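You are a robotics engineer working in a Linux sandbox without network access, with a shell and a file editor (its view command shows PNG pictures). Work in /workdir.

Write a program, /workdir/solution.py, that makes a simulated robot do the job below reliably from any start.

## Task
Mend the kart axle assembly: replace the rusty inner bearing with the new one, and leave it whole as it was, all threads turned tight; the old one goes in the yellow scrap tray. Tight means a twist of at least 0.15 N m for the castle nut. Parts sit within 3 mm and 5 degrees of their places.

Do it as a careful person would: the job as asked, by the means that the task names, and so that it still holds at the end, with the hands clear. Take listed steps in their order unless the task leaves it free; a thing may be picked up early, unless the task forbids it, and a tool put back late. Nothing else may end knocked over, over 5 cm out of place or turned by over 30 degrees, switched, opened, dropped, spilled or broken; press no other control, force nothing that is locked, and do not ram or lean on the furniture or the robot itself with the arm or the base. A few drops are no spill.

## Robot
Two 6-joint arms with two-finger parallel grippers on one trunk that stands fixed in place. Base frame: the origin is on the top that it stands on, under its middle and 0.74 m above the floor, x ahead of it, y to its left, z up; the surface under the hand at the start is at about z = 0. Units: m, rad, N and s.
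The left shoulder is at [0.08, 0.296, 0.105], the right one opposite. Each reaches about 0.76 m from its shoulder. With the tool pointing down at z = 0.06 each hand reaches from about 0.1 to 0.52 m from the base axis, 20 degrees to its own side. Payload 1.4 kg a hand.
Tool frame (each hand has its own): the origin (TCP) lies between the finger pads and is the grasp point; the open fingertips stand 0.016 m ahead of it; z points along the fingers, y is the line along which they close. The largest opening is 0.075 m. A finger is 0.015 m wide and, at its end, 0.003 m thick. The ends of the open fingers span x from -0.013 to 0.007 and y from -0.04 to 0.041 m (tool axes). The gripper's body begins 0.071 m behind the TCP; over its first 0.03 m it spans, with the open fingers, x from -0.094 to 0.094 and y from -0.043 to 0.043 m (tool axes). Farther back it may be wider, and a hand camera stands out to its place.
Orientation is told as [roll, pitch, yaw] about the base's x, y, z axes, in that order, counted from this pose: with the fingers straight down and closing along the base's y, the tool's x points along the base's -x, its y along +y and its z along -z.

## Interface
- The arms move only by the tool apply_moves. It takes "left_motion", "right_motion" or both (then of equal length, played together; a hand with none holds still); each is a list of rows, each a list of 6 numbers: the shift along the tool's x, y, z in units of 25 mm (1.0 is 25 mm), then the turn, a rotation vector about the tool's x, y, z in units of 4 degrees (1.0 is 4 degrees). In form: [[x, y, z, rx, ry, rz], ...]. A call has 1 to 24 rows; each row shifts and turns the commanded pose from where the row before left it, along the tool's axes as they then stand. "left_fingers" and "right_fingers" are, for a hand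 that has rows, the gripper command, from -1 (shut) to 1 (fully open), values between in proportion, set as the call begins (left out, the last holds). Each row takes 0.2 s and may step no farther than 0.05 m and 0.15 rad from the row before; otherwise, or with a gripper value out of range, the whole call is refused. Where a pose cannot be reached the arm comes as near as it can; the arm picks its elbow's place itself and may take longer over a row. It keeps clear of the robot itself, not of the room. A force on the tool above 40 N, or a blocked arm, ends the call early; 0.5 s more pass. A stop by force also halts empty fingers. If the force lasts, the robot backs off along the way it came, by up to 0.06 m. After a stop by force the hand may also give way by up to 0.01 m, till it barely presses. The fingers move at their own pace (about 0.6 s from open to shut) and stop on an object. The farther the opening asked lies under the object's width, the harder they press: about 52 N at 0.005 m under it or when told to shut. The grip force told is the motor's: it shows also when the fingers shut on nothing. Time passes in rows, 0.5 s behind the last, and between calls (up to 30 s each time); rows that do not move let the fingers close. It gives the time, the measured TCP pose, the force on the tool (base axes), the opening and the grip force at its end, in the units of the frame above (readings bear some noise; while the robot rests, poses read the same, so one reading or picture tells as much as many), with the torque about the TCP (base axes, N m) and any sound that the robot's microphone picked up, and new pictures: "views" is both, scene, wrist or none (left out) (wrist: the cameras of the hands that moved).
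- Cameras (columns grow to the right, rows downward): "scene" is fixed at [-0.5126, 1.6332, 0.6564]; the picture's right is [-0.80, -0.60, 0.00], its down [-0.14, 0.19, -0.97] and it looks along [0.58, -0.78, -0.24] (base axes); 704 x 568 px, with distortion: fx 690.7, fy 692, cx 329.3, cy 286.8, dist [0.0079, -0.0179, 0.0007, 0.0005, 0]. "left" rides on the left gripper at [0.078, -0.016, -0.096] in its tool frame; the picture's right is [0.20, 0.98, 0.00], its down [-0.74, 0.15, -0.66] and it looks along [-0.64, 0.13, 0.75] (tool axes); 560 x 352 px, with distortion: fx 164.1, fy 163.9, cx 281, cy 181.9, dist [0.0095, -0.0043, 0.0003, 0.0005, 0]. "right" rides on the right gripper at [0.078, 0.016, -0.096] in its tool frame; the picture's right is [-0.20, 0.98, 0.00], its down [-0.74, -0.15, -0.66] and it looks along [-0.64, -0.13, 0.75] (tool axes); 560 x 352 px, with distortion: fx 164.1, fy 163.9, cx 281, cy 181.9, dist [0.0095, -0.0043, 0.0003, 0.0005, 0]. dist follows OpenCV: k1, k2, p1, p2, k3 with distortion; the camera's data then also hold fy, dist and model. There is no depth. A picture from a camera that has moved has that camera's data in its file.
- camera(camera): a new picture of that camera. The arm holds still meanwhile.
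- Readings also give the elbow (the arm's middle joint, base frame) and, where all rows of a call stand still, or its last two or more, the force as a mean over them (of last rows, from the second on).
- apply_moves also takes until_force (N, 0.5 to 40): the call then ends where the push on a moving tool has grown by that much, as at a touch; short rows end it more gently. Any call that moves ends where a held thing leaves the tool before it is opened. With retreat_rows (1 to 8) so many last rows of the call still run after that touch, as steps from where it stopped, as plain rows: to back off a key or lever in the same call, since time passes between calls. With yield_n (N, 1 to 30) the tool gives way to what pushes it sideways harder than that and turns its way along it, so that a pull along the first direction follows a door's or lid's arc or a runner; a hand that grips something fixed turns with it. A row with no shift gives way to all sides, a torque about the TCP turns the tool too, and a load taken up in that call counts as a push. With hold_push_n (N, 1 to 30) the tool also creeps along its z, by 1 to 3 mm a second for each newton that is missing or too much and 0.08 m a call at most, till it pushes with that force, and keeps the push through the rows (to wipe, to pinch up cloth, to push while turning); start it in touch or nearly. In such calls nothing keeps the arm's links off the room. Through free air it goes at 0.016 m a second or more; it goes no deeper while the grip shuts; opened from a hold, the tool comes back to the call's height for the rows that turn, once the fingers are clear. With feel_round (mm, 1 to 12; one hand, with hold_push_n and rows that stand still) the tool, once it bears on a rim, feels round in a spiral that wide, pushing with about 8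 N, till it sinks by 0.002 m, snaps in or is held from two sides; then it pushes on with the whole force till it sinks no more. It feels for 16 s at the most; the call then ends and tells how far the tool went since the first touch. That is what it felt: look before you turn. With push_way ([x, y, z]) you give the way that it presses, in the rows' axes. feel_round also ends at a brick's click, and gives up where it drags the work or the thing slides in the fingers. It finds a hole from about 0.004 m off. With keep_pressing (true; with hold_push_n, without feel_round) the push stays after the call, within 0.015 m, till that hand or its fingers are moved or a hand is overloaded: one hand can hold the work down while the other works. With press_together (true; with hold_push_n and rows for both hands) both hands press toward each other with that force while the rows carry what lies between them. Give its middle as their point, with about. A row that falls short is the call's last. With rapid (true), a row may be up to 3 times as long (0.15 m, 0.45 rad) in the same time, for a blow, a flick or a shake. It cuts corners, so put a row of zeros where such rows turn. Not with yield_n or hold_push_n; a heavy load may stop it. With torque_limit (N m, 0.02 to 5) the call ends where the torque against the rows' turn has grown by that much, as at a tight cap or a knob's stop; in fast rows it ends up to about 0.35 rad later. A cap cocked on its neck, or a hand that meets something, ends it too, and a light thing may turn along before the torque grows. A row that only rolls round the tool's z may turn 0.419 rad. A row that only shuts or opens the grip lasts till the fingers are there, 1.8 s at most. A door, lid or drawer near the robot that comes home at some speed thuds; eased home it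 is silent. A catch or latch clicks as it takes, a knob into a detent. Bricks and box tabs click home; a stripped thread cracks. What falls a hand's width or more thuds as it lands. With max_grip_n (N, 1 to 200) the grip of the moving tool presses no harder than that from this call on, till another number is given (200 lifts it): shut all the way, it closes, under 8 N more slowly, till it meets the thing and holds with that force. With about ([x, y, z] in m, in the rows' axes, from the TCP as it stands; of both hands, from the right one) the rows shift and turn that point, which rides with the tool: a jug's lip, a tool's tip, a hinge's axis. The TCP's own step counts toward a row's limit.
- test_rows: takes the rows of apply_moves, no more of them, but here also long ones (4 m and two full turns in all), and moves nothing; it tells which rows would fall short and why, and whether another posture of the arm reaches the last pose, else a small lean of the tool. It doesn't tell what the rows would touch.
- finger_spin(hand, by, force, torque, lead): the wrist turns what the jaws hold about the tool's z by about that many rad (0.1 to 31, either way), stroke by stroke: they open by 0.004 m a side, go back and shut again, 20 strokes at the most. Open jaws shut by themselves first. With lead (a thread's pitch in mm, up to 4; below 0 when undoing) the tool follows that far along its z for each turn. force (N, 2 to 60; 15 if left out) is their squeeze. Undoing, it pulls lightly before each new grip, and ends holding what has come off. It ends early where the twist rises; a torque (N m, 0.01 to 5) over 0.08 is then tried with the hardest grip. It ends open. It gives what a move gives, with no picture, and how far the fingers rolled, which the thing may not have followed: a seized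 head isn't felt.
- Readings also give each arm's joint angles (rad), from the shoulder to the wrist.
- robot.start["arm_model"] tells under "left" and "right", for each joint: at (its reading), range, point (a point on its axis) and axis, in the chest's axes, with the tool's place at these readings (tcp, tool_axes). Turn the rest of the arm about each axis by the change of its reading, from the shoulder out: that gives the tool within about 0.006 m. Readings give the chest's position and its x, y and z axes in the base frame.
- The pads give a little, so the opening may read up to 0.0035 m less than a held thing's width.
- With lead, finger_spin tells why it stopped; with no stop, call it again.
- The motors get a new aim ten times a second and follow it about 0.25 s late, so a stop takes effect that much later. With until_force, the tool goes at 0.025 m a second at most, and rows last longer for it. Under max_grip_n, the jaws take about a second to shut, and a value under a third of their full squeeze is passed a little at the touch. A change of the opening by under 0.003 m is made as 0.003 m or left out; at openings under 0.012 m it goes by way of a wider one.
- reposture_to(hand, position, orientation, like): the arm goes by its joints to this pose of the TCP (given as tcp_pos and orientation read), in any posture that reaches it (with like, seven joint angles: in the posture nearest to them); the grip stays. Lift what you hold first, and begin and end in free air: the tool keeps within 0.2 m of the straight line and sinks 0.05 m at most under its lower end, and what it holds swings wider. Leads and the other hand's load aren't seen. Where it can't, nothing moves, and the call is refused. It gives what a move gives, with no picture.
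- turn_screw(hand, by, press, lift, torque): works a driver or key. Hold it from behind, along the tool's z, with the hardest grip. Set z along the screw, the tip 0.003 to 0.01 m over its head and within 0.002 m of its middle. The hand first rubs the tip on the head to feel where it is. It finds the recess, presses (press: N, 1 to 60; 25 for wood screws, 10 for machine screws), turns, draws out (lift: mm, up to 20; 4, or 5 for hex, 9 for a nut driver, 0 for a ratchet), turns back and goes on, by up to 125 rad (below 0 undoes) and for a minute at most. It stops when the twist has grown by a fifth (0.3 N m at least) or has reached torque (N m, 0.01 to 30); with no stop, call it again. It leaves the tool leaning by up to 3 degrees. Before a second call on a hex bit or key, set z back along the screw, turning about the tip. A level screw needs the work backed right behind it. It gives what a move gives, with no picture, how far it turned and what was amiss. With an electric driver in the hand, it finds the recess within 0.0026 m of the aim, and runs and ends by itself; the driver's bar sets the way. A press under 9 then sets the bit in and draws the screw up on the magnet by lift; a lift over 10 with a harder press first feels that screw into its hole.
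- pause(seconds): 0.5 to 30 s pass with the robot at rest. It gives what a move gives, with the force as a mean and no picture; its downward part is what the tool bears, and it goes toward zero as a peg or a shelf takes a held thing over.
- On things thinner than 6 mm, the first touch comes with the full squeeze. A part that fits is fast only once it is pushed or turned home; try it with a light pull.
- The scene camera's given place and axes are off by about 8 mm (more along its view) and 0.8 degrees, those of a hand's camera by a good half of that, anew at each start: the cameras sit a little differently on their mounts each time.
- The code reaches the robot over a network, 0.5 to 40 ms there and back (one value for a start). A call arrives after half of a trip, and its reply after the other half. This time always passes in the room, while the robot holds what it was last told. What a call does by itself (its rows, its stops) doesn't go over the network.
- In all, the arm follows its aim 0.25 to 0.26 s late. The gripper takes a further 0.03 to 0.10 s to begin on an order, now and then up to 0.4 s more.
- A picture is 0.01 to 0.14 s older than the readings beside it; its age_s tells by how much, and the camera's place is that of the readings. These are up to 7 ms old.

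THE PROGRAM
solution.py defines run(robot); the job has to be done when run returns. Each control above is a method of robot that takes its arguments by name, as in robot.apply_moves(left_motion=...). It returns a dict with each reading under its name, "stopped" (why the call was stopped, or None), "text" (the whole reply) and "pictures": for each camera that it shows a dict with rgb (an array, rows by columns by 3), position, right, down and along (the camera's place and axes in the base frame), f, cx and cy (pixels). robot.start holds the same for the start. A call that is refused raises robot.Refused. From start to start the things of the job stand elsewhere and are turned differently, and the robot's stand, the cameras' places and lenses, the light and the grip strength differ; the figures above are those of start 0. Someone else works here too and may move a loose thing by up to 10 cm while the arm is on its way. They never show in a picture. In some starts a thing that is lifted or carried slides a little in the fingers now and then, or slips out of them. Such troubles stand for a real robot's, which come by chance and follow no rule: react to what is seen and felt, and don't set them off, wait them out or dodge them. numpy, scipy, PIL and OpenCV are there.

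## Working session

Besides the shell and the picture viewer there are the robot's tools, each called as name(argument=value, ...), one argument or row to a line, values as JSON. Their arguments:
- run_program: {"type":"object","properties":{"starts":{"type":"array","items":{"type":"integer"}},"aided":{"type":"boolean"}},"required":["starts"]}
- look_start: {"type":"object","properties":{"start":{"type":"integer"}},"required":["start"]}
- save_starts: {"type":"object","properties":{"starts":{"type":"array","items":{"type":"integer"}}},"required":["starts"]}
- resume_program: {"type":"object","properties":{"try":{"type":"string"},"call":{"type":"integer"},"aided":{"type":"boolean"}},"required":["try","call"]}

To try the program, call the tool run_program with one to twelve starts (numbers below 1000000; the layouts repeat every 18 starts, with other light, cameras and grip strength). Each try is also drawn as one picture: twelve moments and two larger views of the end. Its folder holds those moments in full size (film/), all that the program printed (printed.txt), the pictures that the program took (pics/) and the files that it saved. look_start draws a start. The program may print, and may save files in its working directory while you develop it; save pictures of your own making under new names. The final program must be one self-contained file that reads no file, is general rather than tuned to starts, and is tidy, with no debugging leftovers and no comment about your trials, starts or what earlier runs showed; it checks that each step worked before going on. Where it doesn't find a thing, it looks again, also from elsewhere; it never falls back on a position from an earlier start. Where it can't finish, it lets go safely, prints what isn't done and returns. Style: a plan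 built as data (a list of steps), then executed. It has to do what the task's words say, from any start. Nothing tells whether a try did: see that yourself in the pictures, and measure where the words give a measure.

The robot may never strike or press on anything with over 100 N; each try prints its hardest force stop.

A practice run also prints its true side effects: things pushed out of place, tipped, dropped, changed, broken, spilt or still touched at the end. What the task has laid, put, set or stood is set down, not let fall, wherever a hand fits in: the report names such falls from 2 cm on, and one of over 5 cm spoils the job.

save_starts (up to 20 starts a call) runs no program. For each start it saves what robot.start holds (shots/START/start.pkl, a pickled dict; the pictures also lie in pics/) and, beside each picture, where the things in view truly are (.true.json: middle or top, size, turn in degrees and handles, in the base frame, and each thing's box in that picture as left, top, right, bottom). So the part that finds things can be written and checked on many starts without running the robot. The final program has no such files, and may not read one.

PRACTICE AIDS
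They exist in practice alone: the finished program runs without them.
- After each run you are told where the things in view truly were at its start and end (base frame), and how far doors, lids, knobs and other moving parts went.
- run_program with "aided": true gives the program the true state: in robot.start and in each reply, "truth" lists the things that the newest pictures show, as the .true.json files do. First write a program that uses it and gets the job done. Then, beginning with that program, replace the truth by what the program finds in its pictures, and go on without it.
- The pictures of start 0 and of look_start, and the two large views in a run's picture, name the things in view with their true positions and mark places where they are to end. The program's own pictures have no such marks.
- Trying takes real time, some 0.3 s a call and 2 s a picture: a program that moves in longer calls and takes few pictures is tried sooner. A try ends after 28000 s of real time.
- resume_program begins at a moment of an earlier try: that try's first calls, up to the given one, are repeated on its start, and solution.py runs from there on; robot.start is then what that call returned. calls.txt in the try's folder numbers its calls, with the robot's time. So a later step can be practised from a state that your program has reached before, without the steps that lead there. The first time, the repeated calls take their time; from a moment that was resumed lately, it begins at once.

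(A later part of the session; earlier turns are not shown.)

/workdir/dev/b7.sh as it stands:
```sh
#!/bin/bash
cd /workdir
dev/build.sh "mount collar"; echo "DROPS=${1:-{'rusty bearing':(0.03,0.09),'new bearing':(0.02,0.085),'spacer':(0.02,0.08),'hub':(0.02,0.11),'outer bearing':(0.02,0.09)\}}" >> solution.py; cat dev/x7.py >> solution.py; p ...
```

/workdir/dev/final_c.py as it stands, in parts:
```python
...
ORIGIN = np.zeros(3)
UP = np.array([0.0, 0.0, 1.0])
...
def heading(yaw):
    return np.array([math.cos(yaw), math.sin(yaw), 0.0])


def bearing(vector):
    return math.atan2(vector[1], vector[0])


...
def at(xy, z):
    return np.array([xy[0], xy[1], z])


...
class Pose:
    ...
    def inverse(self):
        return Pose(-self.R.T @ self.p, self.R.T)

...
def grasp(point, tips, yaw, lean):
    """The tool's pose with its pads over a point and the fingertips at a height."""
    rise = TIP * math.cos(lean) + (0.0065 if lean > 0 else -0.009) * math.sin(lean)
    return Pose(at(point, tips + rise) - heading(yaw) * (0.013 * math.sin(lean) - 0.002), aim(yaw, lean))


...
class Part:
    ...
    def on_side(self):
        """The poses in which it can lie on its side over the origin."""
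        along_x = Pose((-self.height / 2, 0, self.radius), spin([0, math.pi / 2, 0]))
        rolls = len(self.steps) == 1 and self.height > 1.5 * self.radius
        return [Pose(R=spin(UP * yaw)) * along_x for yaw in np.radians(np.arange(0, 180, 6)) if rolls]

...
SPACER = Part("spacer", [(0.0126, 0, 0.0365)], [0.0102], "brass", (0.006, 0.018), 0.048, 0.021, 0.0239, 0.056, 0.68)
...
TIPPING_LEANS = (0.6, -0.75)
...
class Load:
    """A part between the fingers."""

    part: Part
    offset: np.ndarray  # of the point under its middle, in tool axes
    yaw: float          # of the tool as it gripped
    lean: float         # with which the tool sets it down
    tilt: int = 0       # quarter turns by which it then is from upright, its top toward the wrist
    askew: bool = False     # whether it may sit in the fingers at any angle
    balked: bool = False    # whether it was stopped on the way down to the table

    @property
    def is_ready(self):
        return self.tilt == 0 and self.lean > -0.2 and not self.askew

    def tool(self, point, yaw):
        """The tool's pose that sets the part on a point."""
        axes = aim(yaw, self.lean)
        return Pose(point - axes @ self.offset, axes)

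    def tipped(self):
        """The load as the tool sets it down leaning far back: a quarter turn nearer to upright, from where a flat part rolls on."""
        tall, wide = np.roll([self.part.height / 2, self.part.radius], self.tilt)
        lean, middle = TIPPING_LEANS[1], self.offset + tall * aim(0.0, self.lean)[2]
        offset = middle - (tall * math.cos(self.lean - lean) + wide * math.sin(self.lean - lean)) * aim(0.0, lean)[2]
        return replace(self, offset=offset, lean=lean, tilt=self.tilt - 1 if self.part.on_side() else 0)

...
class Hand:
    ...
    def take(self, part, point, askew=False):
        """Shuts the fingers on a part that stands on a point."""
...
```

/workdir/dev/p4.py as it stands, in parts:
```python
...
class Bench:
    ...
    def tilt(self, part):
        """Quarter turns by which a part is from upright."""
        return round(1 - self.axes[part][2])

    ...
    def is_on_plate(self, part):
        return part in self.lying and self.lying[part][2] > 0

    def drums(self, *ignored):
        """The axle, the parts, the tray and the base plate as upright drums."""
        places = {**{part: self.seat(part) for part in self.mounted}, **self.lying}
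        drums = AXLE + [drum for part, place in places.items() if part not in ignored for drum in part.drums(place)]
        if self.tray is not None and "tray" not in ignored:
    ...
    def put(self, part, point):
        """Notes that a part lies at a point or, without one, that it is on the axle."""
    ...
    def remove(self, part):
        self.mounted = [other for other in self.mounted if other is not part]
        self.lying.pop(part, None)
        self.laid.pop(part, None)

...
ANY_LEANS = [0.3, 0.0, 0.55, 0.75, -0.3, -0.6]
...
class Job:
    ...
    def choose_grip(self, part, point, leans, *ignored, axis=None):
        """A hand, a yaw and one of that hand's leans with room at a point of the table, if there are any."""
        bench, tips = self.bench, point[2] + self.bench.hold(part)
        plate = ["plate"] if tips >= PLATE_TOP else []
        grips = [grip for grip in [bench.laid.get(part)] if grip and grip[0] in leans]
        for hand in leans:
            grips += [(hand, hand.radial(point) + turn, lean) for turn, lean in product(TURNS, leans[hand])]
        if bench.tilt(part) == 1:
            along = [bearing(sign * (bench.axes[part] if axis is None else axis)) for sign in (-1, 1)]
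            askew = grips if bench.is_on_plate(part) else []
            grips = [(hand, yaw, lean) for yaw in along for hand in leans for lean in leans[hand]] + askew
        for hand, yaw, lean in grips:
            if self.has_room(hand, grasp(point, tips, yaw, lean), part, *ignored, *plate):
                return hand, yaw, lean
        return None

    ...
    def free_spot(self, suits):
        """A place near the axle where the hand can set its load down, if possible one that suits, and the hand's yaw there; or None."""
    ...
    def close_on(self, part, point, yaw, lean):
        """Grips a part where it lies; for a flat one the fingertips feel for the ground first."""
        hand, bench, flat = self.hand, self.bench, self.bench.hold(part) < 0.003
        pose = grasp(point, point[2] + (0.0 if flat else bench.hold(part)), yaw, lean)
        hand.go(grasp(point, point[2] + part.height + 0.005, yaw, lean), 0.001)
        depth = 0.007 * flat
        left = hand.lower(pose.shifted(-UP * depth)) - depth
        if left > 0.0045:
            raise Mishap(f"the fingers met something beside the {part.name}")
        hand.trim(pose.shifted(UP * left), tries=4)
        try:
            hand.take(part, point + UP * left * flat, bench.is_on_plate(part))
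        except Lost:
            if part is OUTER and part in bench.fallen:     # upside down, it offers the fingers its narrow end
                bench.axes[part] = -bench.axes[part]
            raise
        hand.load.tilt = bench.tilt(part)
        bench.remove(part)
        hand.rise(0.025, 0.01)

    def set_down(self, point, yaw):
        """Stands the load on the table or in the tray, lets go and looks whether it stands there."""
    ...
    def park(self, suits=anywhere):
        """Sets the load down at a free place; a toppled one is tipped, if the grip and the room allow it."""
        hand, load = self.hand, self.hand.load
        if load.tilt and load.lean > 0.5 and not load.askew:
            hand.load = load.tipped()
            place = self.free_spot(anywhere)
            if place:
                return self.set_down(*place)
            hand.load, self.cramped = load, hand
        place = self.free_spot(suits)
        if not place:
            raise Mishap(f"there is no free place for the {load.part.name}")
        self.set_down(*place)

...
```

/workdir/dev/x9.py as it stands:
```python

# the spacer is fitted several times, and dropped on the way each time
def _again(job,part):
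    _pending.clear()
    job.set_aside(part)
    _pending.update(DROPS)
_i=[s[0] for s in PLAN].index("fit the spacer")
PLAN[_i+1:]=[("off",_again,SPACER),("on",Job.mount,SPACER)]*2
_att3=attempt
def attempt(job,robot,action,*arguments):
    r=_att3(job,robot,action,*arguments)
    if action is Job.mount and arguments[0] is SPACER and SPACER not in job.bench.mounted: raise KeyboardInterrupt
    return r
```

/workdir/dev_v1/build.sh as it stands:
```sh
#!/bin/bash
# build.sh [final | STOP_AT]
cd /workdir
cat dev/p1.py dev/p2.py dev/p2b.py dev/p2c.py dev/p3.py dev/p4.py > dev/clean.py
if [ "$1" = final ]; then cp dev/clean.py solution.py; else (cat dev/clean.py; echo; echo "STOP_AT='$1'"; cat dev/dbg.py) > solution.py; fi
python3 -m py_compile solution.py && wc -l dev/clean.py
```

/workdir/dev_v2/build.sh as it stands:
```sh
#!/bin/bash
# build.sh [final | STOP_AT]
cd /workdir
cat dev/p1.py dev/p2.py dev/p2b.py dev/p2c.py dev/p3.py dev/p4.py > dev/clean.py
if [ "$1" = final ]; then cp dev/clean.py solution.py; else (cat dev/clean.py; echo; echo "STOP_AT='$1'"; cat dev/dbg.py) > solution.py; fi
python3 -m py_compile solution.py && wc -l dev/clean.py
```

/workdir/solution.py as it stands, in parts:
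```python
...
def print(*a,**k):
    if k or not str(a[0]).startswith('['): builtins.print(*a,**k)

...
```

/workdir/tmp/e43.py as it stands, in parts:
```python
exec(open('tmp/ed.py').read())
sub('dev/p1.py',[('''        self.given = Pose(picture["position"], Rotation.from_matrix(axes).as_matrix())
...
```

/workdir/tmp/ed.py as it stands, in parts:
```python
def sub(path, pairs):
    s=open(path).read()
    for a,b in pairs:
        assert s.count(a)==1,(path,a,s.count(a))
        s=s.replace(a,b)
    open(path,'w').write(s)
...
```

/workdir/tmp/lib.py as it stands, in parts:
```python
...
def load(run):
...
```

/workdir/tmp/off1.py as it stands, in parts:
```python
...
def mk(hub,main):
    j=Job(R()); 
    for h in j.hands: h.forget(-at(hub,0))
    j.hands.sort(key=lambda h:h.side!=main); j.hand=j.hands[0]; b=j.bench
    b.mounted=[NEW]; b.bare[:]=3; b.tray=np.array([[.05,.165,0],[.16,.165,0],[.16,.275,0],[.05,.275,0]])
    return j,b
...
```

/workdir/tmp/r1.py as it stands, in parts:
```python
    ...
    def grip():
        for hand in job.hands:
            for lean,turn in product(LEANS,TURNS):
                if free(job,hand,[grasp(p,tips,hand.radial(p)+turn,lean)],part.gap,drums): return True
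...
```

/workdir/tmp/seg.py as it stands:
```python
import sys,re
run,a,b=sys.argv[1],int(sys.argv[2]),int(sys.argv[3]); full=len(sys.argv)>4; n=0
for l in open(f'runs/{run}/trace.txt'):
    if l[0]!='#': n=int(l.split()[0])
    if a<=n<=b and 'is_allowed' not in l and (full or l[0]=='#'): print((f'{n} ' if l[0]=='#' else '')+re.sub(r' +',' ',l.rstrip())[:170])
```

run_program(
  starts=[125,129,126,124,7,2,9,13],
  aided=true,
)

```text
start 125: the program ran to its end; ended at 1145 s after 942 calls; force stops 1, the hardest at 40 N; side effects: none; picture: runs/049_start125/film.png
truly, at the start (base frame, m): new bearing middle [0.417, -0.163, 0.006], turned -120.0 degrees; kart hub middle [0.315, 0.08, 0.066], turned -90.0 degrees; dust cap middle [0.315, 0.08, 0.11], turned -90.0 degrees; yellow scrap tray top [0.42, 0.3, 0.004], turned -90.0 degrees; yellow scrap tray middle [0.42, 0.3, 0.014], turned -90.0 degrees; carton leaflet middle [0.54, -0.421, 0.133], turned 0.0 degrees; kart axle leaflet middle [0.635, 0.062, 0.133], turned -84.0 degrees; motor leaflet middle [0.64, 0.541, 0.133], turned 180.0 degrees; label feeder middle [0.23, -0.604, 0.038], turned 0.0 degrees; new spark plug middle [0.338, 0.715, 0.049], turned 180.0 degrees; reed block middle [0.272, 0.715, 0.027], turned 180.0 degrees
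truly, at the end (base frame, m): new bearing middle [0.315, 0.08, 0.042], turned -123.0 degrees; bearing spacer tube middle [0.315, 0.08, 0.066], turned -30.0 degrees; kart hub middle [0.233, -0.079, 0.028], turned -115.0 degrees; flanged outer bearing middle [0.312, 0.206, 0.008], turned -66.0 degrees; axle collar middle [0.214, 0.02, 0.005], turned -111.0 degrees; castle nut middle [0.416, 0.142, 0.008], turned -115.0 degrees; dust cap middle [0.194, 0.081, 0.025], turned -109.0 degrees; rusty inner bearing middle [0.425, 0.3, 0.01], turned -42.0 degrees; yellow scrap tray top [0.42, 0.3, 0.004], turned -90.0 degrees; yellow scrap tray middle [0.42, 0.3, 0.014], turned -90.0 degrees; kart axle leaflet middle [0.635, 0.062, 0.133], turned -84.0 degrees; carton leaflet middle [0.54, -0.421, 0.133], turned 0.0 degrees; label feeder middle [0.23, -0.604, 0.038], turned 0.0 degrees
end 1145s calls 905 cpu 89 [('l', True), ('r', True)]

start 129: the program ran to its end; ended at 694 s after 531 calls; force stops 0; side effects: kh tube is still touched; picture: runs/049_start129/film.png
truly, at the start (base frame, m): new bearing middle [0.105, 0.057, 0.006], turned 74.0 degrees; kart hub middle [0.165, -0.07, 0.066], turned -90.0 degrees; dust cap middle [0.165, -0.07, 0.11], turned -90.0 degrees; yellow scrap tray top [0.27, 0.15, 0.004], turned -90.0 degrees; motor leaflet middle [0.49, 0.391, 0.133], turned 180.0 degrees; yellow scrap tray middle [0.27, 0.15, 0.014], turned -90.0 degrees; carton leaflet middle [0.39, -0.571, 0.133], turned 0.0 degrees; kart axle leaflet middle [0.512, -0.008, 0.133], turned -108.0 degrees; new spark plug middle [0.188, 0.565, 0.049], turned 180.0 degrees; reed block middle [0.122, 0.565, 0.027], turned 180.0 degrees; parts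 block middle [0.11, 0.565, 0.013], turned 180.0 degrees; filter dish middle [0.2, 0.665, 0.006], turned 180.0 degrees
truly, at the end (base frame, m): new bearing middle [0.165, -0.07, 0.042], turned -12.0 degrees; bearing spacer tube middle [0.164, 0.141, 0.095], turned -157.0 degrees; kart hub middle [0.265, -0.253, 0.028], turned -143.0 degrees; flanged outer bearing middle [0.185, 0.049, 0.008], turned -120.0 degrees; axle collar middle [0.285, -0.011, 0.005], turned -70.0 degrees; castle nut middle [0.244, -0.173, 0.008], turned -174.0 degrees; dust cap middle [0.286, -0.072, 0.025], turned -110.0 degrees; rusty inner bearing middle [0.273, 0.153, 0.01], turned -91.0 degrees; yellow scrap tray top [0.27, 0.15, 0.004], turned -90.0 degrees; yellow scrap tray middle [0.27, 0.15, 0.014], turned -90.0 degrees; kart axle leaflet middle [0.51, -0.006, 0.133], turned -108.0 degrees; carton leaflet middle [0.39, -0.571, 0.133], turned 0.0 degrees; motor leaflet middle [0.49, 0.391, 0.133], turned 180.0 degrees; new spark plug middle [0.188, 0.565, 0.049], turned 180.0 degrees; reed block middle [0.122, 0.565, 0.027], turned 180.0 degrees; parts block middle [0.11, 0.565, 0.013], turned 180.0 degrees
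GAVE UP spacer
Traceback (most recent call last):
  File "solution.py", line 1878, in run
    try: _run(robot)
         ~~~~^^^^^^^
  File "solution.py", line 1774, in run
    problem = attempt(job, robot, action, *arguments)
  File "solution.py", line 1934, in attempt
    r=_att3(job,robot,action,*arguments)
  File "solution.py", line 1917, in attempt
    if job.hand.load: job.park()
                      ~~~~~~~~^^
  File "solution.py", line 1829, in g
    try: r=f(*a,**k)
           ~^^^^^^^^
  File "solution.py", line 1403, in park
    raise Mishap(f"there is no free place for the {load.part.name}")
<run_path>.Mishap: there is no free place for the spacer

end 694s calls 511 cpu 38 [('r', True), ('l', True)]

start 126: the program ran to its end; ended at 980 s after 783 calls; force stops 0; side effects: none; picture: runs/049_start126/film.png
truly, at the start (base frame, m): new bearing middle [0.183, -0.222, 0.006], turned 43.0 degrees; kart hub middle [0.265, -0.12, 0.066], turned -90.0 degrees; dust cap middle [0.265, -0.12, 0.11], turned -90.0 degrees; yellow scrap tray top [0.37, 0.1, 0.004], turned -90.0 degrees; yellow scrap tray middle [0.37, 0.1, 0.014], turned -90.0 degrees; kart axle leaflet middle [0.545, -0.096, 0.133], turned -87.0 degrees; motor leaflet middle [0.59, 0.341, 0.133], turned 180.0 degrees; new spark plug middle [0.288, 0.515, 0.049], turned 180.0 degrees; carton leaflet middle [0.49, -0.621, 0.133], turned 0.0 degrees; reed block middle [0.222, 0.515, 0.027], turned 180.0 degrees; parts block middle [0.21, 0.515, 0.013], turned 180.0 degrees; small carburetor middle [0.135, 0.515, 0.064], turned 180.0 degrees; filter dish middle [0.3, 0.615, 0.006], turned 180.0 degrees; finned cylinder middle [0.703, 0.526, 0.026], turned -174.0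 degrees; pleated filter middle [0.21, 0.615, 0.014], turned 180.0 degrees
truly, at the end (base frame, m): new bearing middle [0.265, -0.12, 0.042], turned -18.0 degrees; bearing spacer tube middle [0.265, -0.12, 0.066], turned -74.0 degrees; kart hub middle [0.383, -0.262, 0.028], turned -127.0 degrees; flanged outer bearing middle [0.384, -0.162, 0.008], turned -110.0 degrees; axle collar middle [0.143, -0.1, 0.005], turned -62.0 degrees; castle nut middle [0.203, -0.02, 0.008], turned -144.0 degrees; dust cap middle [0.284, -0.241, 0.025], turned -118.0 degrees; rusty inner bearing middle [0.377, 0.107, 0.01], turned -80.0 degrees; yellow scrap tray top [0.37, 0.1, 0.004], turned -90.0 degrees; kart axle leaflet middle [0.545, -0.096, 0.133], turned -87.0 degrees; yellow scrap tray middle [0.37, 0.1, 0.014], turned -90.0 degrees; new spark plug middle [0.288, 0.515, 0.049], turned 180.0 degrees; reed block middle [0.222, 0.515, 0.027], turned 180.0 degrees; small carburetor middle [0.135, 0.515, 0.064], turned 180.0 degrees; parts block middle [0.21, 0.515, 0.013], turned 180.0 degrees; motor leaflet middle [0.59, 0.341, 0.133], turned 180.0 degrees
end 980s calls 751 cpu 68 [('r', True), ('l', True)]

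start 124: the program ran to its end; ended at 689 s after 532 calls; force stops 0; side effects: none; picture: runs/049_start124/film.png
truly, at the start (base frame, m): new bearing middle [0.085, -0.146, 0.006], turned 140.0 degrees; kart hub middle [0.215, -0.12, 0.066], turned -90.0 degrees; dust cap middle [0.215, -0.12, 0.11], turned -90.0 degrees; yellow scrap tray top [0.32, 0.1, 0.004], turned -90.0 degrees; yellow scrap tray middle [0.32, 0.1, 0.014], turned -90.0 degrees; motor leaflet middle [0.54, 0.341, 0.133], turned 180.0 degrees; kart axle leaflet middle [0.532, -0.031, 0.133], turned -78.0 degrees; new spark plug middle [0.238, 0.515, 0.049], turned 180.0 degrees; carton leaflet middle [0.44, -0.621, 0.133], turned 0.0 degrees; reed block middle [0.172, 0.515, 0.027], turned 180.0 degrees; parts block middle [0.16, 0.515, 0.013], turned 180.0 degrees; finned cylinder middle [0.653, 0.526, 0.026], turned -174.0 degrees; small carburetor middle [0.085, 0.515, 0.064], turned 180.0 degrees; filter dish middle [0.25, 0.615, 0.006], turned 180.0 degrees
truly, at the end (base frame, m): new bearing middle [0.215, -0.12, 0.042], turned 175.0 degrees; bearing spacer tube middle [0.302, 0.018, 0.012], turned -44.0 degrees; kart hub middle [0.153, 0.079, 0.028], turned -58.0 degrees; flanged outer bearing middle [0.274, -0.243, 0.008], turned -125.0 degrees; axle collar middle [0.134, -0.021, 0.005], turned -65.0 degrees; dust cap middle [0.335, -0.163, 0.025], turned -113.0 degrees; rusty inner bearing middle [0.322, 0.1, 0.01], turned -83.0 degrees; yellow scrap tray top [0.32, 0.1, 0.004], turned -90.0 degrees; yellow scrap tray middle [0.32, 0.1, 0.014], turned -90.0 degrees; kart axle leaflet middle [0.532, -0.031, 0.133], turned -78.0 degrees; new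 spark plug middle [0.238, 0.515, 0.049], turned 180.0 degrees; motor leaflet middle [0.54, 0.341, 0.133], turned 180.0 degrees; reed block middle [0.172, 0.515, 0.027], turned 180.0 degrees; parts block middle [0.16, 0.515, 0.013], turned 180.0 degrees; small carburetor middle [0.085, 0.515, 0.064], turned 180.0 degrees
GAVE UP spacer
end 688s calls 511 cpu 41 [('r', True), ('l', True)]

start 7: the program ran to its end; ended at 712 s after 577 calls; force stops 0; side effects: none; picture: runs/049_start7/film.png
truly, at the start (base frame, m): new bearing middle [0.435, -0.226, 0.006], turned -22.0 degrees; kart hub middle [0.315, -0.12, 0.066], turned -90.0 degrees; dust cap middle [0.315, -0.12, 0.11], turned -90.0 degrees; yellow scrap tray top [0.42, 0.1, 0.004], turned -90.0 degrees; yellow scrap tray middle [0.42, 0.1, 0.014], turned -90.0 degrees; motor leaflet middle [0.64, 0.341, 0.133], turned 180.0 degrees; kart axle leaflet middle [0.588, -0.008, 0.133], turned -89.0 degrees; new spark plug middle [0.338, 0.515, 0.049], turned 180.0 degrees; reed block middle [0.272, 0.515, 0.027], turned 180.0 degrees; parts block middle [0.26, 0.515, 0.013], turned 180.0 degrees; carton leaflet middle [0.54, -0.621, 0.133], turned 0.0 degrees; small carburetor middle [0.185, 0.515, 0.064], turned 180.0 degrees; filter dish middle [0.35, 0.615, 0.006], turned 180.0 degrees
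truly, at the end (base frame, m): new bearing middle [0.315, -0.12, 0.042], turned 1.0 degrees; bearing spacer tube middle [0.178, -0.278, 0.012], turned -47.0 degrees; kart hub middle [0.132, -0.042, 0.028], turned -57.0 degrees; flanged outer bearing middle [0.293, -0.001, 0.008], turned -72.0 degrees; axle collar middle [0.213, -0.062, 0.005], turned -68.0 degrees; castle nut middle [0.334, -0.243, 0.008], turned -138.0 degrees; dust cap middle [0.193, -0.122, 0.025], turned -73.0 degrees; rusty inner bearing middle [0.425, 0.104, 0.01], turned -78.0 degrees; yellow scrap tray top [0.42, 0.1, 0.004], turned -90.0 degrees; small carburetor middle [0.185, 0.515, 0.064], turned 180.0 degrees; new spark plug middle [0.338, 0.515, 0.049], turned 180.0 degrees; reed block middle [0.272, 0.515, 0.027], turned 180.0 degrees; parts block middle [0.26, 0.515, 0.013], turned 180.0 degrees; kart axle leaflet middle [0.588, -0.008, 0.133], turned -89.0 degrees; yellow scrap tray middle [0.42, 0.1, 0.014], turned -90.0 degrees
GAVE UP spacer
end 712s calls 564 cpu 49 [('r', True), ('l', True)]

start 2: the program ran to its end; ended at 858 s after 725 calls; force stops 0; side effects: none; picture: runs/049_start2/film.png
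truly, at the start (base frame, m): new bearing middle [0.43, -0.232, 0.006], turned 141.0 degrees; kart hub middle [0.315, 0.03, 0.066], turned -90.0 degrees; dust cap middle [0.315, 0.03, 0.11], turned -90.0 degrees; yellow scrap tray top [0.42, 0.25, 0.004], turned -90.0 degrees; yellow scrap tray middle [0.42, 0.25, 0.014], turned -90.0 degrees; carton leaflet middle [0.54, -0.471, 0.133], turned 0.0 degrees; motor leaflet middle [0.64, 0.491, 0.133], turned 180.0 degrees; kart axle leaflet middle [0.62, 0.001, 0.133], turned -97.0 degrees; new spark plug middle [0.338, 0.665, 0.049], turned 180.0 degrees; reed block middle [0.272, 0.665, 0.027], turned 180.0 degrees; label feeder middle [0.23, -0.654, 0.038], turned 0.0 degrees; parts block middle [0.26, 0.665, 0.013], turned 180.0 degrees; small returns carton left top flap middle [0.43, -0.695, 0.01], turned to 0.0 degrees (shut 90.0, open 0.0); small returns carton front top flap middle [0.465, -0.691, 0.004], turned to 0.0 degrees (shut 90.0, open 0.0); small carburetor middle [0.185, 0.665, 0.064], turned 180.0 degrees
truly, at the end (base frame, m): new bearing middle [0.315, 0.03, 0.042], turned -162.0 degrees; bearing spacer tube middle [0.315, 0.03, 0.066], turned -95.0 degrees; kart hub middle [0.314, -0.108, 0.028], turned -103.0 degrees; flanged outer bearing middle [0.315, 0.151, 0.008], turned -74.0 degrees; axle collar middle [0.215, -0.029, 0.005], turned 14.0 degrees; castle nut middle [0.257, 0.131, 0.008], turned -131.0 degrees; dust cap middle [0.195, 0.03, 0.025], turned -107.0 degrees; rusty inner bearing middle [0.424, 0.249, 0.01], turned -55.0 degrees; yellow scrap tray top [0.42, 0.25, 0.004], turned -90.0 degrees; yellow scrap tray middle [0.42, 0.25, 0.014], turned -90.0 degrees; kart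 axle leaflet middle [0.62, 0.001, 0.133], turned -97.0 degrees; carton leaflet middle [0.54, -0.471, 0.133], turned 0.0 degrees
truly, parts that move: small returns carton left top flap turns from 90 (shut) to 0 (open) degrees: 0 at the start, 0 to 0 on the way, 0 at the end; small returns carton front top flap turns from 90 (shut) to 0 (open) degrees: 0 at the start, 0 to 0 on the way, 0 at the end
end 858s calls 706 cpu 45 [('l', True), ('r', True)]

start 9: the program ran to its end; ended at 576 s after 465 calls; force stops 0; side effects: none; picture: runs/049_start9/film.png
truly, at the start (base frame, m): new bearing middle [0.111, 0.151, 0.006], turned -5.0 degrees; kart hub middle [0.215, 0.03, 0.066], turned -90.0 degrees; dust cap middle [0.215, 0.03, 0.11], turned -90.0 degrees; yellow scrap tray top [0.32, 0.25, 0.004], turned -90.0 degrees; yellow scrap tray middle [0.32, 0.25, 0.014], turned -90.0 degrees; carton leaflet middle [0.44, -0.471, 0.133], turned 0.0 degrees; kart axle leaflet middle [0.535, 0.087, 0.133], turned -103.0 degrees; motor leaflet middle [0.54, 0.491, 0.133], turned 180.0 degrees; new spark plug middle [0.238, 0.665, 0.049], turned 180.0 degrees; reed block middle [0.172, 0.665, 0.027], turned 180.0 degrees
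truly, at the end (base frame, m): new bearing middle [0.215, 0.03, 0.042], turned -44.0 degrees; bearing spacer tube middle [0.063, 0.028, 0.012], turned -69.0 degrees; kart hub middle [0.275, -0.11, 0.028], turned -94.0 degrees; flanged outer bearing middle [0.176, -0.089, 0.008], turned -102.0 degrees; axle collar middle [0.275, 0.132, 0.005], turned -69.0 degrees; castle nut middle [0.216, 0.151, 0.008], turned -137.0 degrees; dust cap middle [0.335, 0.031, 0.025], turned -74.0 degrees; rusty inner bearing middle [0.321, 0.25, 0.01], turned -43.0 degrees; yellow scrap tray top [0.32, 0.25, 0.004], turned -90.0 degrees; yellow scrap tray middle [0.32, 0.25, 0.014], turned -90.0 degrees; carton leaflet middle [0.44, -0.471, 0.133], turned 0.0 degrees; kart axle leaflet middle [0.535, 0.087, 0.133], turned -103.0 degrees
GAVE UP spacer
end 576s calls 450 cpu 31 [('l', True), ('r', False)]

start 13: the program ran to its end; ended at 881 s after 737 calls; force stops 0; side effects: none; picture: runs/049_start13/film.png
truly, at the start (base frame, m): new bearing middle [0.379, -0.145, 0.006], turned -20.0 degrees; kart hub middle [0.265, -0.02, 0.066], turned -90.0 degrees; dust cap middle [0.265, -0.02, 0.11], turned -90.0 degrees; yellow scrap tray top [0.37, 0.2, 0.004], turned -90.0 degrees; yellow scrap tray middle [0.37, 0.2, 0.014], turned -90.0 degrees; motor leaflet middle [0.59, 0.441, 0.133], turned 180.0 degrees; carton leaflet middle [0.49, -0.521, 0.133], turned 0.0 degrees; kart axle leaflet middle [0.605, 0.093, 0.133], turned -102.0 degrees; new spark plug middle [0.288, 0.615, 0.049], turned 180.0 degrees; reed block middle [0.222, 0.615, 0.027], turned 180.0 degrees; parts block middle [0.21, 0.615, 0.013], turned 180.0 degrees; small carburetor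 middle [0.135, 0.615, 0.064], turned 180.0 degrees; filter dish middle [0.3, 0.715, 0.006], turned 180.0 degrees
truly, at the end (base frame, m): new bearing middle [0.265, -0.02, 0.042], turned 8.0 degrees; bearing spacer tube middle [0.265, -0.02, 0.066], turned -14.0 degrees; kart hub middle [0.202, 0.119, 0.028], turned -72.0 degrees; flanged outer bearing middle [0.385, -0.042, 0.008], turned -105.0 degrees; axle collar middle [0.265, -0.142, 0.005], turned -106.0 degrees; castle nut middle [0.205, -0.122, 0.008], turned -159.0 degrees; dust cap middle [0.381, 0.036, 0.025], turned -86.0 degrees; rusty inner bearing middle [0.373, 0.206, 0.01], turned -85.0 degrees; yellow scrap tray top [0.37, 0.2, 0.004], turned -90.0 degrees; yellow scrap tray middle [0.37, 0.2, 0.014], turned -90.0 degrees; kart axle leaflet middle [0.605, 0.093, 0.133], turned -102.0 degrees; new spark plug middle [0.288, 0.615, 0.049], turned 180.0 degrees; reed block middle [0.222, 0.615, 0.027], turned 180.0 degrees; motor leaflet middle [0.59, 0.441, 0.133], turned 180.0 degrees; small carburetor middle [0.135, 0.615, 0.064], turned 180.0 degrees; parts block middle [0.21, 0.615, 0.013], turned 180.0 degrees
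end 881s calls 710 cpu 53 [('r', True), ('l', False)]
```

```bash
cd /workdir; cp dev/final_c.py solution.py; for r in 129 124 7 9; do echo "-- $r"; grep -c "DROP" runs/049_start$r/trace.txt; n=$(awk '/^[0-9]/{n=$1} /DROP/{m=n} END{print m}' runs/049_start$r/trace.txt); python3 tmp/seg.py 049_start$r $n 2000 | grep "DROP\|!!!!\|choose_grip\|free_spot\|find " | awk '{k=$0; sub(/^[0-9]+ /,"",k); if(!(k in s)){s[k]=1; print}}' | cut -c1-120 | head -13; done; grep -c DROP runs/049_start{125,126,2,13}/trace.txt
```

```text
-- 129
2
433 # * DROP spacer [ 51.5 -18.7 106. ]
435 # !!!! mount spacer Lost('the spacer is lost or out of reach')
437 # find spacer view 437 hint [ 51.1 -18.5 7.3] -> [ 97.7 104. 0. ] 0.81side48
437 # = choose_grip spacer [ 97.7 104. 0. ] rl -> None
437 # = choose_grip spacer [ 97.7 104. 0. ] rl -> (left,-2.3038,0.3)
459 # = choose_grip spacer [ 97.7 104. 0. ] lr -> (left,-2.3038,0.3)
461 # find spacer view 461 hint [ 97.7 104. 0. ] -> [ 98.7 102.8 0. ] 0.89side48
475 # = choose_grip spacer [ -60. -100. 0.] rl -> None
475 # = choose_grip spacer [-100. 140. 0.] rl -> None
475 # = choose_grip spacer [-100. 160. 0.] rl -> None
475 # = choose_grip spacer [-100. 140. 0.] rl -> (left,-2.0863,0.6)
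475 # = free_spot -> ([-100. 140. 0.],-2.0863)
486 # = choose_grip spacer [-100.6 140.8 0. ] rl -> (left,-2.0863,0.6)
-- 124
2
463 # * DROP spacer [ 2.6 48.7 122.2]
465 # !!!! mount spacer Lost('the spacer is lost or out of reach')
469 # find spacer view 469 hint [ 2.9 48.3 7.3] -> [ 86.3 137.9 0. ] 0.84side48
469 # = choose_grip spacer [ 86.3 137.9 0. ] rl -> None
469 # = choose_grip hub [-40.5 179.7 0. ] rl -> (right,1.2684,0.302)
471 # find hub view 471 hint [-40.5 179.7 0. ] -> [-40.7 178. 0. ] 0.86
489 # = free_spot -> ([-60. 200. 0.],1.3331)
502 # find hub view 502 hint [-60.6 199.9 0. ] -> [-61.7 198.4 0. ] 0.84
505 # find spacer view 505 hint [ 86.3 137.9 0. ] -> [ 85.8 136.1 0. ] 0.84side48
505 # = choose_grip spacer [ 85.8 136.1 0. ] rl -> None
507 # find spacer view 507 hint [ 85.8 136.1 0. ] -> [ 86.2 136. 0. ] 0.84side48
507 # = choose_grip spacer [ 86.2 136. 0. ] rl -> None
509 # find spacer view 509 hint [ 86.2 136. 0. ] -> [ 86. 136.4 0. ] 0.85side48
-- 7
1
470 # * DROP spacer [-10.8 -27.8 144.8]
472 # !!!! mount spacer Lost('the spacer is lost or out of reach')
476 # find spacer view 476 hint [-10.8 -27.8 7.3] -> None
478 # find spacer view 478 hint [-10.8 -27.8 7.3] -> None
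480 # find spacer view 480 hint [-10.8 -27.8 7.3] -> None
482 # find spacer view 482 hint [-10.8 -27.8 7.3] -> None
484 # find spacer view 484 hint [-10.8 -27.8 7.3] -> None
486 # find spacer view 486 hint [-10.8 -27.8 7.3] -> None
488 # find spacer view 488 hint [-10.8 -27.8 7.3] -> None
490 # find spacer view 490 hint [-10.8 -27.8 7.3] -> None
516 # find spacer view 516 hint [-10.8 -27.8 7.3] -> [-138.7 -160.2 0. ] 0.9side42
516 # = choose_grip spacer [-138.7 -160.2 0. ] rl -> None
516 # = choose_grip castle nut [ -0.5 -119.8 0. ] rl -> (right,0.2194,0.2988)
-- 9
1
379 # * DROP spacer [-59.3 -0.3 94.8]
381 # !!!! mount spacer Lost('the spacer is lost or out of reach')
383 # find spacer view 383 hint [-59.8 -0.4 7.3] -> [-152.5 -2.8 0. ] 0.7side24
383 # = choose_grip spacer [-152.5 -2.8 0. ] lr -> None
383 # = choose_grip collar [-99.9 60.4 0. ] lr -> (left,-1.3678,0.2955)
385 # find collar view 385 hint [-99.9 60.4 0. ] -> [-100.2 60.9 0. ] 0.85
403 # = free_spot -> ([ 60. 100. 0.],-0.7013)
415 # find collar view 415 hint [ 59.8 100.4 0. ] -> [59.8 99.9 0. ] 0.85
415 # = choose_grip outer bearing [ -80.2 -100.1 0. ] lr -> (left,-1.401,0.3017)
417 # find outer bearing view 417 hint [ -80.2 -100.1 0. ] -> [ -80.1 -102.4 0. ] 0.68
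428 # = free_spot -> ([ -40. -120. 0.],-1.3111)
441 # find outer bearing view 441 hint [ -39.6 -119.7 0. ] -> [ -39.9 -118.7 0. ] 0.64
444 # find spacer view 444 hint [-152.5 -2.8 0. ] -> [-152.2 -2.5 0. ] 0.6side18
runs/049_start125/trace.txt:3
runs/049_start126/trace.txt:2
runs/049_start2/trace.txt:3
runs/049_start13/trace.txt:3
```

```bash
cd /workdir; awk '/^[0-9]/{n=$1} n>=498' runs/049_start129/trace.txt | grep -v "^[0-9]" | tr -s ' ' | awk '{if(!($0 in s)){s[$0]=1; print}}' | cut -c1-150 | head -24; awk '/^[0-9]/{n=$1} n>=498' runs/049_start129/trace.txt | grep "^[0-9]" | tail -4 | tr -s ' ' | cut -c1-200
```

```text
# = lift spacer rl -> True
# > park 
# = is_allowed P[ -6.6 194.5 89. ][-140.5 -43. ] P[ -6.6 194.5 29. ][-140.5 -43. ] -> True
# = free_spot -> ([ 0. 200. 0.],-2.4514)
# >> set_down [ 0. 200. 0.] -2.4514
# = lower P[ -6.6 194.5 19. ][-140.5 -43. ] -> 0.0271
# !! set_down [ 0. 200. 0.] -2.4514 Mishap('the spacer met something on the way down')
# !! park Mishap('the spacer met something on the way down')
# !!!! mount spacer Mishap('the spacer met something on the way down')
# > recover the spacer met something on the way down
# = free_spot -> None
# !! park Mishap('there is no free place for the spacer')
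# !!!! mount spacer Mishap('there is no free place for the spacer')
# > recover there is no free place for the spacer
508 l 689.5 at [ -5.1 197.3 80.7] [-139.8 -43.7] lag [ 0.1 0.8 -5.3] [0.3 0.5 0.6] F [2.3, -1.1, -2.4] Tz 0.02 w 24.5 rows 3 the left forearm leant on something, up to 9 N
509 l 691.3 at [ -5.1 203.1 107.9] [-139.9 -45.2] lag [ 1.4 -1.3 -12.5] [-0.6 0.5 0.5] F [0.9, 0.3, -3.0] Tz 0.01 w 24.5 rows 3 left hand out of reach, approached as far as the arm can: row 3 (row 3: 
510 l 692.8 at [ -4.9 203.2 108.8] [-140. -45.] lag [ 1.5 -6.8 -39. ] [-3. 0.5 0.8] F [-0.1, 2.1, -1.5] Tz 0.06 w 24.5 rows 3 left hand out of reach, approached as far as the arm can: row 1 (row 1: jo
511 l 694.3 at [ -4.8 203. 109. ] [-140.3 -45. ] lag [ 1. -7.5 -39.8] [-2.8 0.6 0.4] F [0.2, 0.3, -1.8] Tz 0.04 w 24.5 rows 3 left hand out of reach, approached as far as the arm can: row 1 (row 1: jo
```

```bash
cd /workdir; grep -n "balked" dev/p3.py dev/p4.py | head -3; python3 - <<'E'
exec(open('tmp/ed.py').read())
sub('dev/p3.py',[
("""    balked: bool = False    # whether it was stopped on the way down to the table
""","""    balked: bool = False    # whether it was stopped on the way down to the table
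    untipped: object = None     # the load as it was taken up, if this one is tipped
"""),
("tilt=self.tilt - 1 if self.part.on_side() else 0)","tilt=self.tilt - 1 if self.part.on_side() else 0, untipped=self)"),
])
sub('dev/p4.py',[
("""            along = [bearing(sign * (bench.axes[part] if axis is None else axis)) for sign in (-1, 1)]
            askew = grips if bench.is_on_plate(part) else []
            grips = [(hand, yaw, lean) for yaw in along for hand in leans for lean in leans[hand]] + askew
""","""            along = [bearing(sign * (bench.axes[part] if axis is None else axis)) for sign in (-1, 1)]
            shifting = [grip for grip in grips if grip[2] not in TIPPING_LEANS]
            grips = [(hand, yaw, lean) for yaw in along for hand in leans for lean in leans[hand]] + shifting
"""),
("""        return part in self.lying and self.lying[part][2] > 0
""",'''        return part in self.lying and self.lying[part][2] > 0

    def is_askew(self, part, yaw):
        """Whether a loose part may come to sit at any angle in fingers that take it with this yaw."""
        return self.is_on_plate(part) or (self.tilt(part) == 1 and abs(self.axes[part] @ heading(yaw)) < 0.95)
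'''),
("hand.take(part, point + UP * left * flat, bench.is_on_plate(part))","hand.take(part, point + UP * left * flat, bench.is_askew(part, yaw))"),
("""            hand.load = load.tipped()
            place = self.free_spot(anywhere)
            if place:
                return self.set_down(*place)
            hand.load, self.cramped = load, hand
""","""            hand.load = load.tipped()
        if hand.load.untipped:
            place = self.free_spot(anywhere)
            if place:
                return self.set_down(*place)
            hand.load, self.cramped = hand.load.untipped, hand
"""),
])
E
dev/build.sh final; cp dev/final_c.py solution.py; cat > tmp/off2.py <<'E'
exec(open('tmp/off1.py').read().split("j,b=mk")[0])
for hub,main,xy,ax in (((.215,-.12),'right',(.086,.137),48),((.315,-.12),'right',(-.139,-.160),42),((.215,.03),'left',(-.152,-.003),24),((.165,-.07),'right',(.059,-.082),29)):
    j,b=mk(hub,main); b.put(SPACER,at(xy,0)); b.axes[SPACER]=heading(math.radians(ax))
    for leans in ([0.6],ANY_LEANS):
        g=j.choose_grip(SPACER,b.lying[SPACER],dict.fromkeys(j.hands,leans)); print(hub,g and (g[0].side,np.round(g[1:],2),b.is_askew(SPACER,g[1])))
pose=grasp(ORIGIN,0.0076,0,0.6); h=j.hand; b.remove(SPACER)
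j.set_down=lambda *a:print('set',a,h.load.lean,h.load.tilt,j.cramped)
for bare in (3,-3):
    h.load=Load(SPACER,pose.inverse()(ORIGIN)*[1,0,1],0,0.6,tilt=1); b.bare[:]=bare
    try: j.park()
    except Mishap as e: print(e,h.load.lean,j.cramped.side)
E
python3 tmp/off2.py
```

```text
dev/p3.py:20:    balked: bool = False    # whether it was stopped on the way down to the table
dev/p4.py:418:        if hand.lower(load.tool(point - UP * 0.01, yaw)) > 0.024 and not load.balked:
dev/p4.py:419:            load.balked = True
1784 dev/clean.py
(0.215, -0.12) None
(0.215, -0.12) ('right', array([1.52, 0.3 ]), np.True_)
(0.315, -0.12) None
(0.315, -0.12) ('right', array([ 0.73, -0.6 ]), np.False_)
(0.215, 0.03) None
(0.215, 0.03) ('left', array([-2.46,  0.75]), np.False_)
(0.165, -0.07) None
(0.165, -0.07) ('right', array([0.51, 0.3 ]), np.False_)
set (array([0.1, 0. , 0. ]), -0.6571937219657521) -0.75 0 None
there is no free place for the spacer 0.6 right
```

```bash
cd /workdir; dev/b7.sh "{'spacer':(0.04,0.1)}"; cat dev/x9.py >> solution.py; python3 -m py_compile solution.py
```

```text
1784 dev/clean.py
DROPS={'spacer':(0.04,0.1)}
```

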